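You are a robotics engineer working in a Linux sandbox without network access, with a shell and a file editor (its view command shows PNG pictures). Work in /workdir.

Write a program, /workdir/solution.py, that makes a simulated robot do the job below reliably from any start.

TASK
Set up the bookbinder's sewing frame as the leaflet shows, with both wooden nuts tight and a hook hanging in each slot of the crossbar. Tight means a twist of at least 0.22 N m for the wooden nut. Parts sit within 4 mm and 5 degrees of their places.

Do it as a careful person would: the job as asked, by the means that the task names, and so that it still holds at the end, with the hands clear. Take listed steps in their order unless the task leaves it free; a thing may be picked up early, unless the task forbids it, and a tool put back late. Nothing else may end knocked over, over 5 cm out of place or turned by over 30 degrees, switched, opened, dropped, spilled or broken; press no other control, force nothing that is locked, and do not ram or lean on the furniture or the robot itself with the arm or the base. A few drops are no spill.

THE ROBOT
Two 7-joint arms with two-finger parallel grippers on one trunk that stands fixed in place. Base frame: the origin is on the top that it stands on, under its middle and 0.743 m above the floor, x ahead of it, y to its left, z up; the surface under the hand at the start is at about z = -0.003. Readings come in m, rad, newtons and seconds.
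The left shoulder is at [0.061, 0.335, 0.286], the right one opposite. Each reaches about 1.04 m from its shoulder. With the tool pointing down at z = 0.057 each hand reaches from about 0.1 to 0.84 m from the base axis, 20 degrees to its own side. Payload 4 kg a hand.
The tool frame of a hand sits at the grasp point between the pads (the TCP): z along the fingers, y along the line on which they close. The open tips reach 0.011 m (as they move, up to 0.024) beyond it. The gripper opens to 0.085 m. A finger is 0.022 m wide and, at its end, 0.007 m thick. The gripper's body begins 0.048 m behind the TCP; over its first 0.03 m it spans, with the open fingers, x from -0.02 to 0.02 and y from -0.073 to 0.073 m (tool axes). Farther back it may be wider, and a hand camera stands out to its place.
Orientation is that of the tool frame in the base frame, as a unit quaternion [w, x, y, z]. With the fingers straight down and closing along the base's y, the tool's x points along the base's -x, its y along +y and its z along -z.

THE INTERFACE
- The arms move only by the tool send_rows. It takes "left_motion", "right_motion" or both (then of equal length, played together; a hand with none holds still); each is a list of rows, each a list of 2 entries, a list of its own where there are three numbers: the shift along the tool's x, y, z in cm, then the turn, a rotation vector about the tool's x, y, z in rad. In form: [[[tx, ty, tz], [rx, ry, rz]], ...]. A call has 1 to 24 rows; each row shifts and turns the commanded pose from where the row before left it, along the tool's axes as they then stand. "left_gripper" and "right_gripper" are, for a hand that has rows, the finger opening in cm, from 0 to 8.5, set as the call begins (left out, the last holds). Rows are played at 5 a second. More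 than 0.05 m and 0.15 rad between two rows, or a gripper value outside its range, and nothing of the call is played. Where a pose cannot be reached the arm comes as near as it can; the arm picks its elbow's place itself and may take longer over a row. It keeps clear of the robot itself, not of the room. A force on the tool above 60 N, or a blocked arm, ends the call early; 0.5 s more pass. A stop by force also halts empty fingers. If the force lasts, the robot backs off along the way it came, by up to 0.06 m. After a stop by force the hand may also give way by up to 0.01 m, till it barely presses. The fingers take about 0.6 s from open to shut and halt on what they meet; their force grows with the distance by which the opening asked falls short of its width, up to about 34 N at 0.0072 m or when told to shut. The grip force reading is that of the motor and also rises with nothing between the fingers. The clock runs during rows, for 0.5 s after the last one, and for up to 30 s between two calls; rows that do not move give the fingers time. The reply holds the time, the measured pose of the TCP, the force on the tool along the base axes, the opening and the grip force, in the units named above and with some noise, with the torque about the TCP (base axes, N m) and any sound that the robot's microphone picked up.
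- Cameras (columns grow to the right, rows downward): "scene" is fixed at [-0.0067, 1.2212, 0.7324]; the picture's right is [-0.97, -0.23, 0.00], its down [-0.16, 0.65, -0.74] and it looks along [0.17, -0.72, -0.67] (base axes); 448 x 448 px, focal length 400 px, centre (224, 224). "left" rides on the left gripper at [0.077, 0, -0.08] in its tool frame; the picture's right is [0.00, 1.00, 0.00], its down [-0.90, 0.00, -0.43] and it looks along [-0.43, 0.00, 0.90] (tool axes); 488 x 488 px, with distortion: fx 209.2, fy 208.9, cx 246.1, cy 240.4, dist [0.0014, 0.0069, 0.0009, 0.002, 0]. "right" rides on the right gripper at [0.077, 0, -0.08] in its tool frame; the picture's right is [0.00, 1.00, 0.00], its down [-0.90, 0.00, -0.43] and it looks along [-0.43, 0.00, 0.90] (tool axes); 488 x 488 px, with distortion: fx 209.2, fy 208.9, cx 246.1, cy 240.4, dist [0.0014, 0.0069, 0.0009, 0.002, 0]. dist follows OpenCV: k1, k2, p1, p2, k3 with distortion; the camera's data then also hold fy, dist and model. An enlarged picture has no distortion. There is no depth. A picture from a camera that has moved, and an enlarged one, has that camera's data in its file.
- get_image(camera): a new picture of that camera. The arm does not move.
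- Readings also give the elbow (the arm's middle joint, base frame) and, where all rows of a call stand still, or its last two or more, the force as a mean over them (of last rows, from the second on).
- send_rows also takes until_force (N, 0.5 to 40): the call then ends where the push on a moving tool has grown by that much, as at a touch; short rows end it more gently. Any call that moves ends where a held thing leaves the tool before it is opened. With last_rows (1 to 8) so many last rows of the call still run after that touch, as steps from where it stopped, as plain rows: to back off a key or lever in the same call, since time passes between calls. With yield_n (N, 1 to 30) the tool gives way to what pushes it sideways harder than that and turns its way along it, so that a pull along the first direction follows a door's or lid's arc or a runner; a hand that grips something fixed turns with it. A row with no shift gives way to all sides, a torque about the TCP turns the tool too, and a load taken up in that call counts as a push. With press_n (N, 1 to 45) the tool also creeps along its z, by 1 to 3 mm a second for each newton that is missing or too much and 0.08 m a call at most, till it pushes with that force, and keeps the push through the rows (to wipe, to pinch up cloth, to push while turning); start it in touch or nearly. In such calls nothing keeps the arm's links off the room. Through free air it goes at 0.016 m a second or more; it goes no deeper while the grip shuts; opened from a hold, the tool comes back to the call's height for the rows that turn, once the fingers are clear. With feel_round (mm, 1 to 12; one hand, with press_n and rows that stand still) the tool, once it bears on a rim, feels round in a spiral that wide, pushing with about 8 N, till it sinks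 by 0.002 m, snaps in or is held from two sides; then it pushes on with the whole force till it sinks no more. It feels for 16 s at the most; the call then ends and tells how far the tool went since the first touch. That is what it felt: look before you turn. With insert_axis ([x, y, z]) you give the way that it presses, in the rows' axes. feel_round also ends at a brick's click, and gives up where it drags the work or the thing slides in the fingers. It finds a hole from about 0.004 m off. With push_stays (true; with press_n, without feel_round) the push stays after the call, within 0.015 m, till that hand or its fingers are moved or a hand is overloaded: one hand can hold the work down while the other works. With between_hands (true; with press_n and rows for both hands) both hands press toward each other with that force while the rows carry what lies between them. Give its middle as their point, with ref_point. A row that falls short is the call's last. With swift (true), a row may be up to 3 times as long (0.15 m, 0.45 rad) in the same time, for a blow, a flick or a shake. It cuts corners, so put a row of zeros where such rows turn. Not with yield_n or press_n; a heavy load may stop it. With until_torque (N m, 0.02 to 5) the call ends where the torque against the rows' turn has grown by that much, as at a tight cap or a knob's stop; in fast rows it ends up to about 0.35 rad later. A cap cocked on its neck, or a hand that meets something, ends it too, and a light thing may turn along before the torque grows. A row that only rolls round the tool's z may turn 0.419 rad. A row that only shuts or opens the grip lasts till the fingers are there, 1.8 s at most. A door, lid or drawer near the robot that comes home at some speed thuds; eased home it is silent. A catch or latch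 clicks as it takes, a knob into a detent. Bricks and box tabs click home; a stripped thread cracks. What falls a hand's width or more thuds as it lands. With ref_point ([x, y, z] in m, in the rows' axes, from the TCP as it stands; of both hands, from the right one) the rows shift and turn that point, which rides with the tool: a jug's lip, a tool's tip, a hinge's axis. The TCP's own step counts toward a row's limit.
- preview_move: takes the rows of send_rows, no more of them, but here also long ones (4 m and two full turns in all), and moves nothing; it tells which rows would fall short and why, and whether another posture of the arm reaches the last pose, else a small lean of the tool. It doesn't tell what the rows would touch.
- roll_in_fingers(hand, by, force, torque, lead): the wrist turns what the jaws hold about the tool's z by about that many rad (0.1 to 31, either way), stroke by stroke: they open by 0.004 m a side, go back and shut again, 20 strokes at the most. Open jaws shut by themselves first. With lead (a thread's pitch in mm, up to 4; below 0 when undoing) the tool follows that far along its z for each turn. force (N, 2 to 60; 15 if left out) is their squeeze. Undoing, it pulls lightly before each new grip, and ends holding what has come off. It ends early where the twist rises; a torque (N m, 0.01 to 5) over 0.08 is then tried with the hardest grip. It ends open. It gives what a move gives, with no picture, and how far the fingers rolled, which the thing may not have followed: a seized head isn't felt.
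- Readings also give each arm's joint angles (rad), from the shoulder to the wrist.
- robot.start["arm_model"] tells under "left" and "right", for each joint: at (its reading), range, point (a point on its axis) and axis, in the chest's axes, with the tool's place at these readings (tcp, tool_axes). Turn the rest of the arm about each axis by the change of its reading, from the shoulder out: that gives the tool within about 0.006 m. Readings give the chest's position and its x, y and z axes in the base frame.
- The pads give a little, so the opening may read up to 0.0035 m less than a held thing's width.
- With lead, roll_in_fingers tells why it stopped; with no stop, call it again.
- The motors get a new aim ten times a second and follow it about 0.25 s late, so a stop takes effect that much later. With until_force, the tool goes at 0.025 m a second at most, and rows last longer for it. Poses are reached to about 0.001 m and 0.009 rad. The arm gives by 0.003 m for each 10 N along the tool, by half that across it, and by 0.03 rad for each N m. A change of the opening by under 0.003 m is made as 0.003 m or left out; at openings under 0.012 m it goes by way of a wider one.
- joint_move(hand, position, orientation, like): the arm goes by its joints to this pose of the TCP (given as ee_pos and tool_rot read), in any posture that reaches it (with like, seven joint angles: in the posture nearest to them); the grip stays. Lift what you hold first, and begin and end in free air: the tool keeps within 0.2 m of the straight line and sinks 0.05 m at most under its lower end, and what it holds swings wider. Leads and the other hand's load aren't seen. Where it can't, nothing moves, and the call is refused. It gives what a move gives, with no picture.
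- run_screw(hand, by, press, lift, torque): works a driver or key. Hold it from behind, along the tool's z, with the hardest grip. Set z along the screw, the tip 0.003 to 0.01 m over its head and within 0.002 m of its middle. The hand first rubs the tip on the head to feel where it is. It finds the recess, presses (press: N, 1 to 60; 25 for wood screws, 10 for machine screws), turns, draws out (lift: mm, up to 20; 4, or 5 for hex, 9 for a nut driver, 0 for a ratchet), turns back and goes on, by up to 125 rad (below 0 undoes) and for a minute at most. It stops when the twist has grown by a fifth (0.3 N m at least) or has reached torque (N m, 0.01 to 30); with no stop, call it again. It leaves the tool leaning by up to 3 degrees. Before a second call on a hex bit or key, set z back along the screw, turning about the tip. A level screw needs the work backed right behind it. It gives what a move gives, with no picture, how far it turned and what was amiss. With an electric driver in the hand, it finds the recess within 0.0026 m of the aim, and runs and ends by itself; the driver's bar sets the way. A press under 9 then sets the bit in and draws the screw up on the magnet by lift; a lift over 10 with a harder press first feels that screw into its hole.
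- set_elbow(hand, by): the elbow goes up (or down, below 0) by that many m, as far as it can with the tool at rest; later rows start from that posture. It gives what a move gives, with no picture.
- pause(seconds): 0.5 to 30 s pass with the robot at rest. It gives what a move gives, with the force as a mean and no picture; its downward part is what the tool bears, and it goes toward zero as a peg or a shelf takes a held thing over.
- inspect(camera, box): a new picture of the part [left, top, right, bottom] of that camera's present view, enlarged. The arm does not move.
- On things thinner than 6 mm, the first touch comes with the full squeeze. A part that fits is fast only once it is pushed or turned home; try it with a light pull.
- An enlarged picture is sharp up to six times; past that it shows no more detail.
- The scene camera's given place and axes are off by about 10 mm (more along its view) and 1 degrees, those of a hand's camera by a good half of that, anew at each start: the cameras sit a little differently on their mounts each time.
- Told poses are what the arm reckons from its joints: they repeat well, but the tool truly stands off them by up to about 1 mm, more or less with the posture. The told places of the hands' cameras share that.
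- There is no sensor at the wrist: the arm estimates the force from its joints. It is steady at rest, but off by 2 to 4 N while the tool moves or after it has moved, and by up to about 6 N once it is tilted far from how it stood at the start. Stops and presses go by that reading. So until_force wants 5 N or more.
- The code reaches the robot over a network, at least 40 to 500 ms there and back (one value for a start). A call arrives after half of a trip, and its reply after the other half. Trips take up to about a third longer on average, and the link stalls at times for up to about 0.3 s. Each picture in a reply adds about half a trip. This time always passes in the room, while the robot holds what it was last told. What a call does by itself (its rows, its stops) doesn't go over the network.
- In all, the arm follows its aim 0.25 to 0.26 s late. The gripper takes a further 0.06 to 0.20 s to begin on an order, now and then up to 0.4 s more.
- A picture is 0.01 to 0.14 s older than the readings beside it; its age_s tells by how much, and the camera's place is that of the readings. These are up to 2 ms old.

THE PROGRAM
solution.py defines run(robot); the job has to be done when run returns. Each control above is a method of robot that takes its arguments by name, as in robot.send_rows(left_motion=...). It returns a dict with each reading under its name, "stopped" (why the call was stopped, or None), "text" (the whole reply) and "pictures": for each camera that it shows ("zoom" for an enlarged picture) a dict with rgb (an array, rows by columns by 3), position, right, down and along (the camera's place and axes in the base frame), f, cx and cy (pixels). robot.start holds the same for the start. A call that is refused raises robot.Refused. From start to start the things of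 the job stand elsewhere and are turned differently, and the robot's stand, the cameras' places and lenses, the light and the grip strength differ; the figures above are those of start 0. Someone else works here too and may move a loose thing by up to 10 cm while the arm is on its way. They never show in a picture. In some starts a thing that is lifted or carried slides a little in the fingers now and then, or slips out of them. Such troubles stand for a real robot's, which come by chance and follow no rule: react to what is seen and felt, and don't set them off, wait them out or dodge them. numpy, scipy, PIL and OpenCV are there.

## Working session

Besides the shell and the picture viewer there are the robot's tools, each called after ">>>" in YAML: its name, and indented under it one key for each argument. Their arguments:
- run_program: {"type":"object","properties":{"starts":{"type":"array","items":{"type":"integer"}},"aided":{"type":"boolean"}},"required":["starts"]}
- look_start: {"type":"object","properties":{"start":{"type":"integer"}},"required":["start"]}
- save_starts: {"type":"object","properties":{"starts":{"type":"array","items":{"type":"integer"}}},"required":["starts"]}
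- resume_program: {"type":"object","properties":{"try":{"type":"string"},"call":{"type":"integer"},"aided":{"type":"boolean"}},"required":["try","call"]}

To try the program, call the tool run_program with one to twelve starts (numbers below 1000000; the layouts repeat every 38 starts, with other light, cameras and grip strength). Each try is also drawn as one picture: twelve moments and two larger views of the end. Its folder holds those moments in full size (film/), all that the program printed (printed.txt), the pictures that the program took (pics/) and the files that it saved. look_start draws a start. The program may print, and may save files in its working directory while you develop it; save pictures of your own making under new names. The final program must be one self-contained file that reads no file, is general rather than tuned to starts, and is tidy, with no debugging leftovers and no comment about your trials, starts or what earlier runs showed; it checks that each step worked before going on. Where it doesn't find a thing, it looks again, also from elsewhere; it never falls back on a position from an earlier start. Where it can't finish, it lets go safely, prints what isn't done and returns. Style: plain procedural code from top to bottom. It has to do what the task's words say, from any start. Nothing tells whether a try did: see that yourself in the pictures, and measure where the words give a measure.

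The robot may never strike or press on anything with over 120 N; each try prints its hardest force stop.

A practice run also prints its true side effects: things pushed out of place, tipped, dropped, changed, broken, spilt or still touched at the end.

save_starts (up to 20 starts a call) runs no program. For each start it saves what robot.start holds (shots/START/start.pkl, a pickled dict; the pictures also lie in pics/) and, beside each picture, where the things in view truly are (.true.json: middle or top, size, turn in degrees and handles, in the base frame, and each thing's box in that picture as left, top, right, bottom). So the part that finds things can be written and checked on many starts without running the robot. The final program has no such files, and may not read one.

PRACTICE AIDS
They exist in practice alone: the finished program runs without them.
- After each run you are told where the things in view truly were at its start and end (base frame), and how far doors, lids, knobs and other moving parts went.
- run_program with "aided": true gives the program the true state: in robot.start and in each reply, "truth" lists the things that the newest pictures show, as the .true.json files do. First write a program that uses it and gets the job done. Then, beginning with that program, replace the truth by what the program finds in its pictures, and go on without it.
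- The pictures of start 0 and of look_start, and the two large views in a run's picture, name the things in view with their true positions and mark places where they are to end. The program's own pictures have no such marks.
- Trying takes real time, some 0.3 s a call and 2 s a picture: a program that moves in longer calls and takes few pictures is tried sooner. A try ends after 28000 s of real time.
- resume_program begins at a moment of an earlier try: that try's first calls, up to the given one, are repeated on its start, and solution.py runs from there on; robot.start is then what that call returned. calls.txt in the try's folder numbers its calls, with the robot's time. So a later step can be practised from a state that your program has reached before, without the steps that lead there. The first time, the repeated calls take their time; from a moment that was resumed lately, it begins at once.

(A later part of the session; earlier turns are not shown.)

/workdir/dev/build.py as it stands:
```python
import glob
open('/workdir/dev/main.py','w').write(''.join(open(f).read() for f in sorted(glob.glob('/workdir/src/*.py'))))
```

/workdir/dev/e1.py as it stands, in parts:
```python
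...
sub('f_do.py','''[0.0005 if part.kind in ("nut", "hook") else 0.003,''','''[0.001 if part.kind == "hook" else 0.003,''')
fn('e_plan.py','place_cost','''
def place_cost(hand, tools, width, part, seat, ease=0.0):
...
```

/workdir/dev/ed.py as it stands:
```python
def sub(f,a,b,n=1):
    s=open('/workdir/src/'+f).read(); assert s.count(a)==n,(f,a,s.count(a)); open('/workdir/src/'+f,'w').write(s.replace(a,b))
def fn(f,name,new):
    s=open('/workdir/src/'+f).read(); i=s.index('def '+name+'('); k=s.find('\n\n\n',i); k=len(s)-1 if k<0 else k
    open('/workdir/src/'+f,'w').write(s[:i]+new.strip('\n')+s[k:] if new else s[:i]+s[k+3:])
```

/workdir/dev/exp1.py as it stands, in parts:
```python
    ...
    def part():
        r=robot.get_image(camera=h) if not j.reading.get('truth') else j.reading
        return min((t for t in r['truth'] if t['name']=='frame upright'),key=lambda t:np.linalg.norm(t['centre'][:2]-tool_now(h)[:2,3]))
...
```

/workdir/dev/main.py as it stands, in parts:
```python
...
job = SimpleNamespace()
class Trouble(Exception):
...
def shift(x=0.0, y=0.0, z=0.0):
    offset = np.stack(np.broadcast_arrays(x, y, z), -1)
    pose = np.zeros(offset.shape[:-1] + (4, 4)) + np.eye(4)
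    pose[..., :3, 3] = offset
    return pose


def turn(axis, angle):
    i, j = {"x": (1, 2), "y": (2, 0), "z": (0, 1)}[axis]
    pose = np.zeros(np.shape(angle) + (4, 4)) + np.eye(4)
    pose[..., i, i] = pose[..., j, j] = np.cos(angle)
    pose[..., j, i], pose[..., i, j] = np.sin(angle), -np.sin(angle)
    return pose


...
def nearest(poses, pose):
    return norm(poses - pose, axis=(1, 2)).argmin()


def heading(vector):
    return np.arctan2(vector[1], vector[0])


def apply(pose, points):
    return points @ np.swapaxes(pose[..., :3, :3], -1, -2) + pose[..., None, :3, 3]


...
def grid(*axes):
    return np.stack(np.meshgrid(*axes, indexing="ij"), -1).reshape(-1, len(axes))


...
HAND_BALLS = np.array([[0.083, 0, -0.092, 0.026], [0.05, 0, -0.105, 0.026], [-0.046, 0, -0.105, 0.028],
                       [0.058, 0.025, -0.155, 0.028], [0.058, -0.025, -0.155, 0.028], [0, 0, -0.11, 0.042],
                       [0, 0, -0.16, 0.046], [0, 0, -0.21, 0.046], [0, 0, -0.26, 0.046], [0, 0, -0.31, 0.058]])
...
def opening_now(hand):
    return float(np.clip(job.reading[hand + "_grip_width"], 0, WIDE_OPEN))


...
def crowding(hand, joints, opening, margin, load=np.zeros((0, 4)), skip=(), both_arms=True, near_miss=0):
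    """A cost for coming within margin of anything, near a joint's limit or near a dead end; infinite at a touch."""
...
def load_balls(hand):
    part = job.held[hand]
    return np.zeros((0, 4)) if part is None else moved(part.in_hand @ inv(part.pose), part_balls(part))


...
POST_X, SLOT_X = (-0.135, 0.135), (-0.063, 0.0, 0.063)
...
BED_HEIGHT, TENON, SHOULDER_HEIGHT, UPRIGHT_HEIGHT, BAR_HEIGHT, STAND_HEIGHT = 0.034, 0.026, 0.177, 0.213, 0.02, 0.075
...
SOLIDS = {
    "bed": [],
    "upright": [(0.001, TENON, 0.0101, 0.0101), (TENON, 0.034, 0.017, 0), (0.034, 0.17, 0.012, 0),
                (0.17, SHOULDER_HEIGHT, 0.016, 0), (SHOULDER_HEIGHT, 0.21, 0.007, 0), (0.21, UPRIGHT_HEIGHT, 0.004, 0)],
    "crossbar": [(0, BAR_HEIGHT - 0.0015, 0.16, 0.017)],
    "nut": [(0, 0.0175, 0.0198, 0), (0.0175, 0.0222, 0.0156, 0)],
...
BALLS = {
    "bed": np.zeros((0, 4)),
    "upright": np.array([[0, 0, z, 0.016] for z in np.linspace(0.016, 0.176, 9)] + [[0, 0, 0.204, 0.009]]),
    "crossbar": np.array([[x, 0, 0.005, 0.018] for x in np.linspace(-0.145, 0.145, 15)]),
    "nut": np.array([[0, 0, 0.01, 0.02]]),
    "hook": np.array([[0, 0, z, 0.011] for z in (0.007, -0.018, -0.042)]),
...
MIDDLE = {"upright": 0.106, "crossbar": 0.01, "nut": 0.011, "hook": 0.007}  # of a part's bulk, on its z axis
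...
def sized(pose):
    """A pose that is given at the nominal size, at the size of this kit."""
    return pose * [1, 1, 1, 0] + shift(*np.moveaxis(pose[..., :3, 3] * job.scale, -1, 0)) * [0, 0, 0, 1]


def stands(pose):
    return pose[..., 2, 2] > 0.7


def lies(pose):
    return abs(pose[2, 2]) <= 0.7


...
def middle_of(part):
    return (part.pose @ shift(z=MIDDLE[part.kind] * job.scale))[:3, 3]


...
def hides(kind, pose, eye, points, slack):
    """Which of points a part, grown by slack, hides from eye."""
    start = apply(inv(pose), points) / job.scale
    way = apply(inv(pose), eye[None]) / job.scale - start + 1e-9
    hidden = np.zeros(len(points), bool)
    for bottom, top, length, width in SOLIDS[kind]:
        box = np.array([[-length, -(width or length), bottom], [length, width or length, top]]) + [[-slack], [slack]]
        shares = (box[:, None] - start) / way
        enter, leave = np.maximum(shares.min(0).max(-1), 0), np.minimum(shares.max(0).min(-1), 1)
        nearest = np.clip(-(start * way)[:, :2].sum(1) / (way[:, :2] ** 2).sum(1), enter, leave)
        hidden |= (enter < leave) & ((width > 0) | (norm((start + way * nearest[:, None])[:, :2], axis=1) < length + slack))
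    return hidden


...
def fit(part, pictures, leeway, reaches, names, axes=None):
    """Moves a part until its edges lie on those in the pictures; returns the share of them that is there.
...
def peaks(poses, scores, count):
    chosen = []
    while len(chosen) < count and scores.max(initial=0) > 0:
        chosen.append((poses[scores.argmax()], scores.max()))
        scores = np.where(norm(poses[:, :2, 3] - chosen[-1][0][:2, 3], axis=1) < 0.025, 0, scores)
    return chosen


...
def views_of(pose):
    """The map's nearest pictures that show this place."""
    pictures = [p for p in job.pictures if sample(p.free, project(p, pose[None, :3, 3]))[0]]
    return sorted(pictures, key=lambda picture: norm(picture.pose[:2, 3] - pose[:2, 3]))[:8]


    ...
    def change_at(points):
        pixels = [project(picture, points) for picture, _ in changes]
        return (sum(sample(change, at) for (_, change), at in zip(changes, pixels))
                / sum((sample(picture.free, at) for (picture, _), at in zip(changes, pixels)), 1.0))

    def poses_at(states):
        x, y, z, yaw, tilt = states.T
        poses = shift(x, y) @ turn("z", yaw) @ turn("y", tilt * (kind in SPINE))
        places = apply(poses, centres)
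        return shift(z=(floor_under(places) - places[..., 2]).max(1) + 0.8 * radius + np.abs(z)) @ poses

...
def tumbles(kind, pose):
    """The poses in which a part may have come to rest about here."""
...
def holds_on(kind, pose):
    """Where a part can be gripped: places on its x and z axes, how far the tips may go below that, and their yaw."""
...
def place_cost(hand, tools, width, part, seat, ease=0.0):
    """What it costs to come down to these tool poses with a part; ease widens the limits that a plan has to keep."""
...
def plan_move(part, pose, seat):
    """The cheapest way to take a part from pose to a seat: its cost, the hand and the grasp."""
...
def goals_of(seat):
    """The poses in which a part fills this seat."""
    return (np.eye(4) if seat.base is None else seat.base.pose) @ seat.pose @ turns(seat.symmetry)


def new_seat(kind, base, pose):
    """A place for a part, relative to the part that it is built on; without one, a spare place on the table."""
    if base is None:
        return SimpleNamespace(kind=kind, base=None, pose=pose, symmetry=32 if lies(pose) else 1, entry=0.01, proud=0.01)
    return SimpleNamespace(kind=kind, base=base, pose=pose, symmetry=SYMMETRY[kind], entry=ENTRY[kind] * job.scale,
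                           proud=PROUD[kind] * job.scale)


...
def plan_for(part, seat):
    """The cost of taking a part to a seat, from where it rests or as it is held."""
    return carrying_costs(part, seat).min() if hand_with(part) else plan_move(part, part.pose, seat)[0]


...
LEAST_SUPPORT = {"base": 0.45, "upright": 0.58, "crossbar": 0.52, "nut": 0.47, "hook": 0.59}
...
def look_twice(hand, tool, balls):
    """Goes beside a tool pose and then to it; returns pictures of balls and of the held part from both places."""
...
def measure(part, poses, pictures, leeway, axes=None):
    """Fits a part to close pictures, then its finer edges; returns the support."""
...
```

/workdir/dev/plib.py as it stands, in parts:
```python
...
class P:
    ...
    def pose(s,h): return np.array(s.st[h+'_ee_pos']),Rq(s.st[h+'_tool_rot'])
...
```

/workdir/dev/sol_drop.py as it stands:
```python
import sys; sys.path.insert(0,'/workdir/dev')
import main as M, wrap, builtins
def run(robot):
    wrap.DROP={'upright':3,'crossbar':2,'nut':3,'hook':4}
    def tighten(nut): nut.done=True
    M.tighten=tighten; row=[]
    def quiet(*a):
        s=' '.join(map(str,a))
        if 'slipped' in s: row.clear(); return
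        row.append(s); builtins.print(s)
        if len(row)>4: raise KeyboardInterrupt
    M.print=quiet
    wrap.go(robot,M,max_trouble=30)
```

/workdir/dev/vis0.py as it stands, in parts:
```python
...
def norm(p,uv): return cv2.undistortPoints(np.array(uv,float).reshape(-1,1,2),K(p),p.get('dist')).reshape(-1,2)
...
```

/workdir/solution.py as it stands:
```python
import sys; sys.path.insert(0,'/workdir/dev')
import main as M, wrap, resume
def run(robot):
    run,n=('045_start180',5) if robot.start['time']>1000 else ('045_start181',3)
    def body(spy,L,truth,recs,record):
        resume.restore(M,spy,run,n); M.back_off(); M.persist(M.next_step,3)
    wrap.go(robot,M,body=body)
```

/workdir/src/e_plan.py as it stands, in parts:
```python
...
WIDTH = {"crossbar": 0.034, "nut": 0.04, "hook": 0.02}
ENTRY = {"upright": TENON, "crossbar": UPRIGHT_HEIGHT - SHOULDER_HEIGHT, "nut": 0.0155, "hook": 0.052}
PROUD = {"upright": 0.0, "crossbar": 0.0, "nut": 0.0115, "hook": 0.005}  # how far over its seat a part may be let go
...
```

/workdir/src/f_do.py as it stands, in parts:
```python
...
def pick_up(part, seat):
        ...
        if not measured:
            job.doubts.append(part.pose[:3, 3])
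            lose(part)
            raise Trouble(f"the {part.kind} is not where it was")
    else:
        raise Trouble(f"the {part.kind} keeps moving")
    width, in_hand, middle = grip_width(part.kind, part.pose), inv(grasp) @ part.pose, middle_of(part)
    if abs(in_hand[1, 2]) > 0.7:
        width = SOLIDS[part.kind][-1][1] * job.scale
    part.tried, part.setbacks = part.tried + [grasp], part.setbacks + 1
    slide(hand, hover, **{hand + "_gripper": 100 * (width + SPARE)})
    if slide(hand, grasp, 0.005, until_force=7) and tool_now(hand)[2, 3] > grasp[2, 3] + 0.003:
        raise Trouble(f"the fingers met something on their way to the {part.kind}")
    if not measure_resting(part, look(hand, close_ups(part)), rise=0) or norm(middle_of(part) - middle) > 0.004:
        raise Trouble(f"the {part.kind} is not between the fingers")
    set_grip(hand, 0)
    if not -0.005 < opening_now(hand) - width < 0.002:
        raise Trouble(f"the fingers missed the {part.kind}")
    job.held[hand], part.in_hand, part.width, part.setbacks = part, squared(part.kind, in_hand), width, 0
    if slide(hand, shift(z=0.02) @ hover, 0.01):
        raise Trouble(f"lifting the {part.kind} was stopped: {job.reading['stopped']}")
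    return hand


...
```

```bash
cd /workdir/dev; cat > e_tmp.py <<'EOF'
from ed import *
sub('f_do.py','''        width = SOLIDS[part.kind][-1][1] * job.scale
''','''        width = THICKNESS[part.kind] * job.scale
''')
sub('f_do.py','''    if not -0.005 < opening_now(hand) - width < 0.002:
''','''    if not -0.005 < opening_now(hand) - width < (0.002 if stands(part.pose) else 0.005):
''')
sub('e_plan.py','''ENTRY = {''','''THICKNESS = {"nut": 0.025, "hook": 0.015}  # from face to face
ENTRY = {''')
EOF
python e_tmp.py; python build.py; cp sol_drop.py ../solution.py; sed -i 's/len(row)>4/len(row)>7/' ../solution.py sol_drop.py
```

```text
(no output)
```

```bash
cd /workdir; awk 'length>120{print FILENAME":"FNR":"length": "$0}' src/*.py | sed 's/src\///' | cut -c1-200; python -m pyflakes dev/main.py 2>&1 | head
```

```text
a_base.py:230:128:         reading = job.robot.joint_move(hand=hand, position=goal[:3, 3].tolist(), orientation=[w, x, y, z], like=joints.tolist())
a_base.py:261:121:     fittings = np.maximum(walls - 0.09 * (centres[..., 2] > 0.22), walls / 9)  # a window frame may stand out from a wall
a_base.py:270:121:     return crowding(hand, joints, opening_now(hand), margin, load_balls(hand), [job.held[hand]], both_arms, near_miss=30)
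b_see.py:46:135:         half = np.clip(wide.focal[0] * ball[3] / max(apply(inv(wide.pose), ball[None, :3])[0, 2], 0.02), wide.size / 12, wide.size / 3)
b_see.py:59:125:     bent = np.stack([x * gain + 2 * p1 * x * y + p2 * (r + 2 * x * x), y * gain + 2 * p2 * x * y + p1 * (r + 2 * y * y)], -1)
c_parts.py:53:129: WIRE = np.vstack([[0, 0, -0.02], [0, 0, -0.0326], 0.00745 * turn("y", np.linspace(-0.85, 3.38, 12))[:, :3, 0] + [0, 0, -0.0434]])
c_parts.py:90:133:     return SimpleNamespace(kind=kind, pose=pose, in_hand=None, width=None, seat=None, done=False, fallen=False, tried=[], setbacks=0)
c_parts.py:111:124:         hidden |= (enter < leave) & ((width > 0) | (norm((start + way * nearest[:, None])[:, :2], axis=1) < length + slack))
c_parts.py:145:122:     """The contrast along a line across each edge point, and how far each way of moving the part moves the point on it."""
d_find.py:28:127:     return SimpleNamespace(corner=corner, colours=colours, relief=cv2.dilate(relief, np.ones((13, 13))), bare=np.float32(bare))
d_find.py:44:122:             np.vstack([grid([-0.135, -0.08, 0, 0.08, 0.135], [-0.02, 0.02]), grid([-0.156, -0.115, 0.115, 0.156], [0])])),
d_find.py:81:122:         left, right = (np.sort(norm(colours[:, :, k] - colours[:, :, k + 1], axis=-1), 1)[:, 1:4].mean(1) for k in (0, 4))
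d_find.py:93:125:     around = np.vstack([grid([-0.045, 0, 0.045], [-0.019, 0.019]), grid([0.1], [-0.014, 0.014]), grid([-0.115, 0.128], [0])])
d_find.py:122:126: SPINE = {"crossbar": grid(np.linspace(-0.145, 0.145, 15), [0], [0]), "upright": grid([0], [0], np.linspace(-0.09, 0.094, 10))}
d_find.py:222:121:     seeds = grid(*(np.arange(low, high, 0.008) for low, high in zip(job.ground.mins, job.ground.maxes)), [0, 0.03, 0.06])
d_find.py:224:126:     states = np.c_[seeds[np.argsort(-scores)[:2000]], random.uniform(0, 2 * np.pi, 2000), random.choice([0, np.pi / 2], 2000)]
d_find.py:227:136:         trials = states + spread * random.normal(size=states.shape) * (random.random(states.shape) < 0.4) * [0.02, 0.02, 0.02, 0.5, 0.2]
d_find.py:230:121:     return [(pose @ shift(z=-MIDDLE[kind] * job.scale), score) for pose, score in peaks(poses_at(states), scores, count)]
d_find.py:248:126:             support = fit(bed, views_of(bed.pose), [0.005, 0.005, 0.005, 0, 0, 0.03, 0, 0.03], (0.008, 0.004, 0.003), ["bed"])
d_find.py:265:123:     steps = [("upright", job.bed, shift(POST_X, 0, -TENON)), ("crossbar", job.bed, shift([0], 0, SHOULDER_HEIGHT - TENON)),
d_find.py:269:122:         seats = [new_seat(kind, base, pose) for pose in sized(poses) if all(norm(pose - other) > 0.02 for other in taken)]
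d_find.py:350:121:         found.append((merit, part, part.pose[None] if stands(part.pose) and kind != "nut" else tumbles(kind, part.pose)))
e_plan.py:10:121: HELD_AT = {"upright": (0.135, 0.1, 0.06), "nut": (0.016,), "hook": (0.012,)}  # where on its axis a lying part is gripped
e_plan.py:45:127:     x, z, below, yaws, tilts = np.array([[*hold, tilt] for hold in holds_on(kind, pose) for tilt in np.arange(-6, 7) * 0.15]).T
e_plan.py:53:124:     room = cKDTree(apply(pose, BALLS[kind][:, :3] * job.scale)).query(apply(tools, HAND_BALLS[:, :3]))[0] - HAND_BALLS[:, 3]
e_plan.py:98:124:             total[fair] += np.minimum(place_cost(hand, goals_of(seat)[0] @ turn("z", np.pi) @ holds, width, part, seat), 50)
e_plan.py:111:121:         return SimpleNamespace(kind=kind, base=None, pose=pose, symmetry=32 if lies(pose) else 1, entry=0.01, proud=0.01)
e_plan.py:143:127:     costs = [plan_for(part, spare) + min(plan_move(part, spare.pose, seat)[0], 100) + 4 * norm((spare.pose - part.pose)[:2, 3])
e_plan.py:161:121:             costs = (np.maximum.accumulate(dragging + scraping[:, None]) + (gripping + 0.2 * np.arange(10))[:, None])[2:]
e_plan.py:170:127:     place = np.r_[part.pose[:2, 3], goals_of(part.seat)[0, 2, 3] + 0.3 * MIDDLE[part.kind]]  # the tips sweep over the crossbar
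f_do.py:72:129:     spots = cv2.morphologyEx(patch[..., 1], cv2.MORPH_TOPHAT, cv2.getStructuringElement(cv2.MORPH_ELLIPSE, (thickness + 9,) * 2))
f_do.py:89:124:         outlines = ((wires - eye) @ axes.T) * (sight @ sight) / ((wires - eye) @ sight)[..., None] / pixel + size / 2 - play
f_do.py:91:144:             mask = cv2.polylines(np.zeros((size - 2 * play,) * 2, np.uint8), [np.int32(16 * points)], False, 255, thickness - 1, cv2.LINE_AA, 4)
f_do.py:123:134:     if measure(part, poses, pictures, leeway, shift(*middle_of(part)) @ turn("z", heading(before[:3, 0]))) < LEAST_SUPPORT[part.kind]:
f_do.py:262:130:     mouth = [*goal[:2, 3], seat.base.pose[2, 3] if seat.base is job.bed else goal[2, 3], 0.2 if part.kind == "crossbar" else 0.05]
python3.13: No module named pyflakes
```

```bash
cd /workdir; rm -rf src_bak2; cp -r src src_bak2; cd dev; cat > e_tmp.py <<'EOF'
from ed import *
A,B,C,D,E,F='a_base.py','b_see.py','c_parts.py','d_find.py','e_plan.py','f_do.py'
sub(A,'''        reading = job.robot.joint_move(hand=hand, position=goal[:3, 3].tolist(), orientation=[w, x, y, z], like=joints.tolist())
''','''        reading = job.robot.joint_move(hand=hand, position=goal[:3, 3].tolist(), orientation=[w, x, y, z],
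                                       like=joints.tolist())
''')
sub(A,"# a window frame may stand out from a wall","# window frames stand out from walls")
sub(A,'''    return crowding(hand, joints, opening_now(hand), margin, load_balls(hand), [job.held[hand]], both_arms, near_miss=30)
''','''    return crowding(hand, joints, opening_now(hand), margin, load_balls(hand), [job.held[hand]], both_arms,
                    near_miss=30)
''')
sub(B,'''        half = np.clip(wide.focal[0] * ball[3] / max(apply(inv(wide.pose), ball[None, :3])[0, 2], 0.02), wide.size / 12, wide.size / 3)
''','''        depth = max(apply(inv(wide.pose), ball[None, :3])[0, 2], 0.02)
        half = np.clip(wide.focal[0] * ball[3] / depth, wide.size / 12, wide.size / 3)
''')
sub(B,'''    bent = np.stack([x * gain + 2 * p1 * x * y + p2 * (r + 2 * x * x), y * gain + 2 * p2 * x * y + p1 * (r + 2 * y * y)], -1)
''','''    bent = np.stack([x * gain + 2 * p1 * x * y + p2 * (r + 2 * x * x),
                     y * gain + 2 * p2 * x * y + p1 * (r + 2 * y * y)], -1)
''')
sub(C,'''WIRE = np.vstack([[0, 0, -0.02], [0, 0, -0.0326], 0.00745 * turn("y", np.linspace(-0.85, 3.38, 12))[:, :3, 0] + [0, 0, -0.0434]])
''','''WIRE = np.vstack([[0, 0, -0.02], [0, 0, -0.0326],
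                  0.00745 * turn("y", np.linspace(-0.85, 3.38, 12))[:, :3, 0] + [0, 0, -0.0434]])
''')
sub(C,'''    return SimpleNamespace(kind=kind, pose=pose, in_hand=None, width=None, seat=None, done=False, fallen=False, tried=[], setbacks=0)
''','''    return SimpleNamespace(kind=kind, pose=pose, in_hand=None, width=None, seat=None, done=False, fallen=False,
                           tried=[], setbacks=0)
''')
sub(C,'''        nearest = np.clip(-(start * way)[:, :2].sum(1) / (way[:, :2] ** 2).sum(1), enter, leave)
        hidden |= (enter < leave) & ((width > 0) | (norm((start + way * nearest[:, None])[:, :2], axis=1) < length + slack))
''','''        closest = np.clip(-(start * way)[:, :2].sum(1) / (way[:, :2] ** 2).sum(1), enter, leave)
        off_axis = norm((start + way * closest[:, None])[:, :2], axis=1)
        hidden |= (enter < leave) & ((width > 0) | (off_axis < length + slack))
''')
sub(C,'"""The contrast along a line across each edge point, and how far each way of moving the part moves the point on it."""','"""The contrast along a line across each edge point, and how far each motion of the part moves the point on it."""')
sub(D,'''    return SimpleNamespace(corner=corner, colours=colours, relief=cv2.dilate(relief, np.ones((13, 13))), bare=np.float32(bare))
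''','''    return SimpleNamespace(corner=corner, colours=colours, relief=cv2.dilate(relief, np.ones((13, 13))),
                           bare=np.float32(bare))
''')
sub(D,'''            np.vstack([grid([-0.135, -0.08, 0, 0.08, 0.135], [-0.02, 0.02]), grid([-0.156, -0.115, 0.115, 0.156], [0])])),
''','''            np.vstack([grid([-0.135, -0.08, 0, 0.08, 0.135], [-0.02, 0.02]),
                       grid([-0.156, -0.115, 0.115, 0.156], [0])])),
''')
sub(D,'''        left, right = (np.sort(norm(colours[:, :, k] - colours[:, :, k + 1], axis=-1), 1)[:, 1:4].mean(1) for k in (0, 4))
''','''        left, right = (np.sort(norm(colours[:, :, k] - colours[:, :, k + 1], axis=-1), 1)[:, 1:4].mean(1)
                       for k in (0, 4))
''')
sub(D,'''    around = np.vstack([grid([-0.045, 0, 0.045], [-0.019, 0.019]), grid([0.1], [-0.014, 0.014]), grid([-0.115, 0.128], [0])])
''','''    around = np.vstack([grid([-0.045, 0, 0.045], [-0.019, 0.019]), grid([0.1], [-0.014, 0.014]),
                        grid([-0.115, 0.128], [0])])
''')
sub(D,'''SPINE = {"crossbar": grid(np.linspace(-0.145, 0.145, 15), [0], [0]), "upright": grid([0], [0], np.linspace(-0.09, 0.094, 10))}
''','''SPINE = {"crossbar": grid(np.linspace(-0.145, 0.145, 15), [0], [0]),
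         "upright": grid([0], [0], np.linspace(-0.09, 0.094, 10))}
''')
sub(D,'''    seeds = grid(*(np.arange(low, high, 0.008) for low, high in zip(job.ground.mins, job.ground.maxes)), [0, 0.03, 0.06])
''','''    xs, ys = (np.arange(low, high, 0.008) for low, high in zip(job.ground.mins, job.ground.maxes))
    seeds = grid(xs, ys, [0, 0.03, 0.06])
''')
sub(D,'''    states = np.c_[seeds[np.argsort(-scores)[:2000]], random.uniform(0, 2 * np.pi, 2000), random.choice([0, np.pi / 2], 2000)]
''','''    seeds = seeds[np.argsort(-scores)[:2000]]
    states = np.c_[seeds, random.uniform(0, 2 * np.pi, len(seeds)), random.choice([0, np.pi / 2], len(seeds))]
''')
sub(D,'''        trials = states + spread * random.normal(size=states.shape) * (random.random(states.shape) < 0.4) * [0.02, 0.02, 0.02, 0.5, 0.2]
        tried = change_at(apply(poses_at(trials), centres)).mean(1) - np.abs(trials[:, 2])
        states, scores = np.where((tried > scores)[:, None], trials, states), np.maximum(tried, scores)
    return [(pose @ shift(z=-MIDDLE[kind] * job.scale), score) for pose, score in peaks(poses_at(states), scores, count)]
''','''        nudges = spread * random.normal(size=states.shape) * (random.random(states.shape) < 0.4)
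        guesses = states + nudges * [0.02, 0.02, 0.02, 0.5, 0.2]
        merits = change_at(apply(poses_at(guesses), centres)).mean(1) - np.abs(guesses[:, 2])
        states, scores = np.where((merits > scores)[:, None], guesses, states), np.maximum(merits, scores)
    return peaks(poses_at(states) @ shift(z=-MIDDLE[kind] * job.scale), scores, count)
''')
sub(D,'''            support = fit(bed, views_of(bed.pose), [0.005, 0.005, 0.005, 0, 0, 0.03, 0, 0.03], (0.008, 0.004, 0.003), ["bed"])
''','''            support = fit(bed, views_of(bed.pose), [0.005, 0.005, 0.005, 0, 0, 0.03, 0, 0.03],
                          (0.008, 0.004, 0.003), ["bed"])
''')
sub(D,'''    steps = [("upright", job.bed, shift(POST_X, 0, -TENON)), ("crossbar", job.bed, shift([0], 0, SHOULDER_HEIGHT - TENON)),
             ("nut", bar, shift(POST_X, 0, BAR_HEIGHT)), ("hook", bar, shift(SLOT_X, 0, BAR_HEIGHT))]
''','''    steps = [("upright", job.bed, shift(POST_X, 0, -TENON)),
             ("crossbar", job.bed, shift([0], 0, SHOULDER_HEIGHT - TENON)),
             ("nut", bar, shift(POST_X, 0, BAR_HEIGHT)),
             ("hook", bar, shift(SLOT_X, 0, BAR_HEIGHT))]
''')
sub(D,'''        seats = [new_seat(kind, base, pose) for pose in sized(poses) if all(norm(pose - other) > 0.02 for other in taken)]
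        if seats:
            return seats
''','''        empty = [pose for pose in sized(poses) if all(norm(pose - other) > 0.02 for other in taken)]
        if empty:
            return [new_seat(kind, base, pose) for pose in empty]
''')
sub(D,'''        found.append((merit, part, part.pose[None] if stands(part.pose) and kind != "nut" else tumbles(kind, part.pose)))
''','''        poses = part.pose[None] if stands(part.pose) and kind != "nut" else tumbles(kind, part.pose)
        found.append((merit, part, poses))
''')
sub(E,'''HELD_AT = {"upright": (0.135, 0.1, 0.06), "nut": (0.016,), "hook": (0.012,)}  # where on its axis a lying part is gripped
''','''# Where on its axis a lying part is gripped.
HELD_AT = {"upright": (0.135, 0.1, 0.06), "nut": (0.016,), "hook": (0.012,)}
''')
sub(E,'''    x, z, below, yaws, tilts = np.array([[*hold, tilt] for hold in holds_on(kind, pose) for tilt in np.arange(-6, 7) * 0.15]).T
''','''    options = [[*hold, tilt] for hold in holds_on(kind, pose) for tilt in np.arange(-6, 7) * 0.15]
    x, z, below, yaws, tilts = np.transpose(options)
''')
sub(E,'''    room = cKDTree(apply(pose, BALLS[kind][:, :3] * job.scale)).query(apply(tools, HAND_BALLS[:, :3]))[0] - HAND_BALLS[:, 3]
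''','''    body = cKDTree(apply(pose, BALLS[kind][:, :3] * job.scale))
    room = body.query(apply(tools, HAND_BALLS[:, :3]))[0] - HAND_BALLS[:, 3]
''')
sub(E,'''            total[fair] += np.minimum(place_cost(hand, goals_of(seat)[0] @ turn("z", np.pi) @ holds, width, part, seat), 50)
''','''            other_way = goals_of(seat)[0] @ turn("z", np.pi) @ holds
            total[fair] += np.minimum(place_cost(hand, other_way, width, part, seat), 50)
''')
sub(E,'''        return SimpleNamespace(kind=kind, base=None, pose=pose, symmetry=32 if lies(pose) else 1, entry=0.01, proud=0.01)
''','''        return SimpleNamespace(kind=kind, base=None, pose=pose, symmetry=32 if lies(pose) else 1, entry=0.01,
                               proud=0.01)
''')
sub(E,'''    costs = [plan_for(part, spare) + min(plan_move(part, spare.pose, seat)[0], 100) + 4 * norm((spare.pose - part.pose)[:2, 3])
             for spare in spares]
''','''    costs = [plan_for(part, spare) + min(plan_move(part, spare.pose, seat)[0], 100)
             + 4 * norm((spare.pose - part.pose)[:2, 3]) for spare in spares]
''')
sub(E,'''            costs = (np.maximum.accumulate(dragging + scraping[:, None]) + (gripping + 0.2 * np.arange(10))[:, None])[2:]
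            far, k = np.unravel_index(costs.argmin(), costs.shape)
            options.append((costs.min(), hand, tools[k], ways[far + 2]))
''','''            costs = np.maximum.accumulate(dragging + scraping[:, None]) + (gripping + 0.2 * np.arange(10))[:, None]
            costs[:2] = np.inf
            far, k = np.unravel_index(costs.argmin(), costs.shape)
            options.append((costs.min(), hand, tools[k], ways[far]))
''')
sub(E,'''    place = np.r_[part.pose[:2, 3], goals_of(part.seat)[0, 2, 3] + 0.3 * MIDDLE[part.kind]]  # the tips sweep over the crossbar
''','''    height = goals_of(part.seat)[0, 2, 3] + 0.3 * MIDDLE[part.kind]  # the tips sweep over the crossbar
    place = np.r_[part.pose[:2, 3], height]
''')
sub(F,'''    spots = cv2.morphologyEx(patch[..., 1], cv2.MORPH_TOPHAT, cv2.getStructuringElement(cv2.MORPH_ELLIPSE, (thickness + 9,) * 2))
''','''    disc = cv2.getStructuringElement(cv2.MORPH_ELLIPSE, (thickness + 9,) * 2)
    spots = cv2.morphologyEx(patch[..., 1], cv2.MORPH_TOPHAT, disc)
''')
sub(F,'''        outlines = ((wires - eye) @ axes.T) * (sight @ sight) / ((wires - eye) @ sight)[..., None] / pixel + size / 2 - play
        for k, points in enumerate(outlines):
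            mask = cv2.polylines(np.zeros((size - 2 * play,) * 2, np.uint8), [np.int32(16 * points)], False, 255, thickness - 1, cv2.LINE_AA, 4)
''','''        outlines = ((wires - eye) @ axes.T) * (sight @ sight) / ((wires - eye) @ sight)[..., None]
        for k, points in enumerate(outlines / pixel + size / 2 - play):
            mask = np.zeros((size - 2 * play,) * 2, np.uint8)
            cv2.polylines(mask, [np.int32(16 * points)], False, 255, thickness - 1, cv2.LINE_AA, 4)
''')
sub(F,'''    if measure(part, poses, pictures, leeway, shift(*middle_of(part)) @ turn("z", heading(before[:3, 0]))) < LEAST_SUPPORT[part.kind]:
''','''    axes = shift(*middle_of(part)) @ turn("z", heading(before[:3, 0]))
    if measure(part, poses, pictures, leeway, axes) < LEAST_SUPPORT[part.kind]:
''')
sub(F,'''    mouth = [*goal[:2, 3], seat.base.pose[2, 3] if seat.base is job.bed else goal[2, 3], 0.2 if part.kind == "crossbar" else 0.05]
    pictures = look_twice(hand, above, [mouth])
''','''    mouth = [*goal[:2, 3], seat.base.pose[2, 3] if seat.base is job.bed else goal[2, 3]]
    pictures = look_twice(hand, above, [[*mouth, 0.2 if part.kind == "crossbar" else 0.05]])
''')
EOF
python e_tmp.py; python build.py; awk 'length>120' main.py; grep -n "return peaks" -B12 ../src/d_find.py | head -20
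```

```text
226-        return []
227-    xs, ys = (np.arange(low, high, 0.008) for low, high in zip(job.ground.mins, job.ground.maxes))
228-    seeds = grid(xs, ys, [0, 0.03, 0.06])
229-    scores = change_at(seeds + np.outer(floor_under(seeds) + 0.01, [0, 0, 1]))
230-    seeds = seeds[np.argsort(-scores)[:2000]]
231-    states = np.c_[seeds, random.uniform(0, 2 * np.pi, len(seeds)), random.choice([0, np.pi / 2], len(seeds))]
232-    scores = np.full(len(states), -1.0)
233-    for spread in np.geomspace(1, 0.1, 60):
234-        nudges = spread * random.normal(size=states.shape) * (random.random(states.shape) < 0.4)
235-        guesses = states + nudges * [0.02, 0.02, 0.02, 0.5, 0.2]
236-        merits = change_at(apply(poses_at(guesses), centres)).mean(1) - np.abs(guesses[:, 2])
237-        states, scores = np.where((merits > scores)[:, None], guesses, states), np.maximum(merits, scores)
238:    return peaks(poses_at(states) @ shift(z=-MIDDLE[kind] * job.scale), scores, count)
```

```bash
cd /workdir/dev; cat > e_tmp.py <<'EOF'
from ed import *
sub('d_find.py','''    return peaks(poses_at(states) @ shift(z=-MIDDLE[kind] * job.scale), scores, count)
''','''    middles = peaks(poses_at(states), scores, count)
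    return [(middle @ shift(z=-MIDDLE[kind] * job.scale), score) for middle, score in middles]
''')
EOF
python e_tmp.py; python build.py; cp main.py ../solution.py; python -c "import ast;ast.parse(open('../solution.py').read())"; cat fin.py
```

```text
"""fin.py pattern: where the parts truly are at the end of aided runs, in the bed's frame"""
import sys,glob,pickle,numpy as np
np.set_printoptions(precision=1,suppress=True,linewidth=200,legacy='1.25')
def report(T):
    U=[]
    for t in T:
        if not any(t['name']==u['name'] and np.allclose(t['centre'],u['centre'],atol=.004) for u in U): U.append(t)
    b=[t for t in U if t['name']=='sewing frame bed']
    if not b: return 'no bed'
    b=b[0]; s=b['size'][0]/.34; a=np.radians(b['yaw']); R=np.array([[np.cos(a),np.sin(a),0],[-np.sin(a),np.cos(a),0],[0,0,1]]); out=[]
    for n,xs,z,sym in(('frame upright',(-.135,.135),.0968,90),('crossbar',(0,),.177,180),('wooden nut',(-.135,.135),.1995,1e-9),('tape hook',(-.063,0,.063),.1672,360)):
        for t in U:
            if t['name']==n:
                c=R@(np.array(t['centre'])-b['centre']); e=min((c-np.array([x,-.05,z])*s*[1,-1,1] for x in xs),key=np.linalg.norm)
                out.append('%s%s y%.1f t%s'%(n.split()[-1][0],e*1000,(t['yaw']-b['yaw']+sym/2)%sym-sym/2,t['tilt']))
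    return ' '.join(' '.join(out).split())
if __name__=='__main__':
    for d in sorted(glob.glob('/workdir/runs/'+sys.argv[1])):
        f=sorted(glob.glob(d+'/fits*.pkl'))
        if f: T=pickle.load(open(f[-1],'rb'))[-1]['truth']; print(d.split('/')[-1],report(T))
    print(T[0])
```

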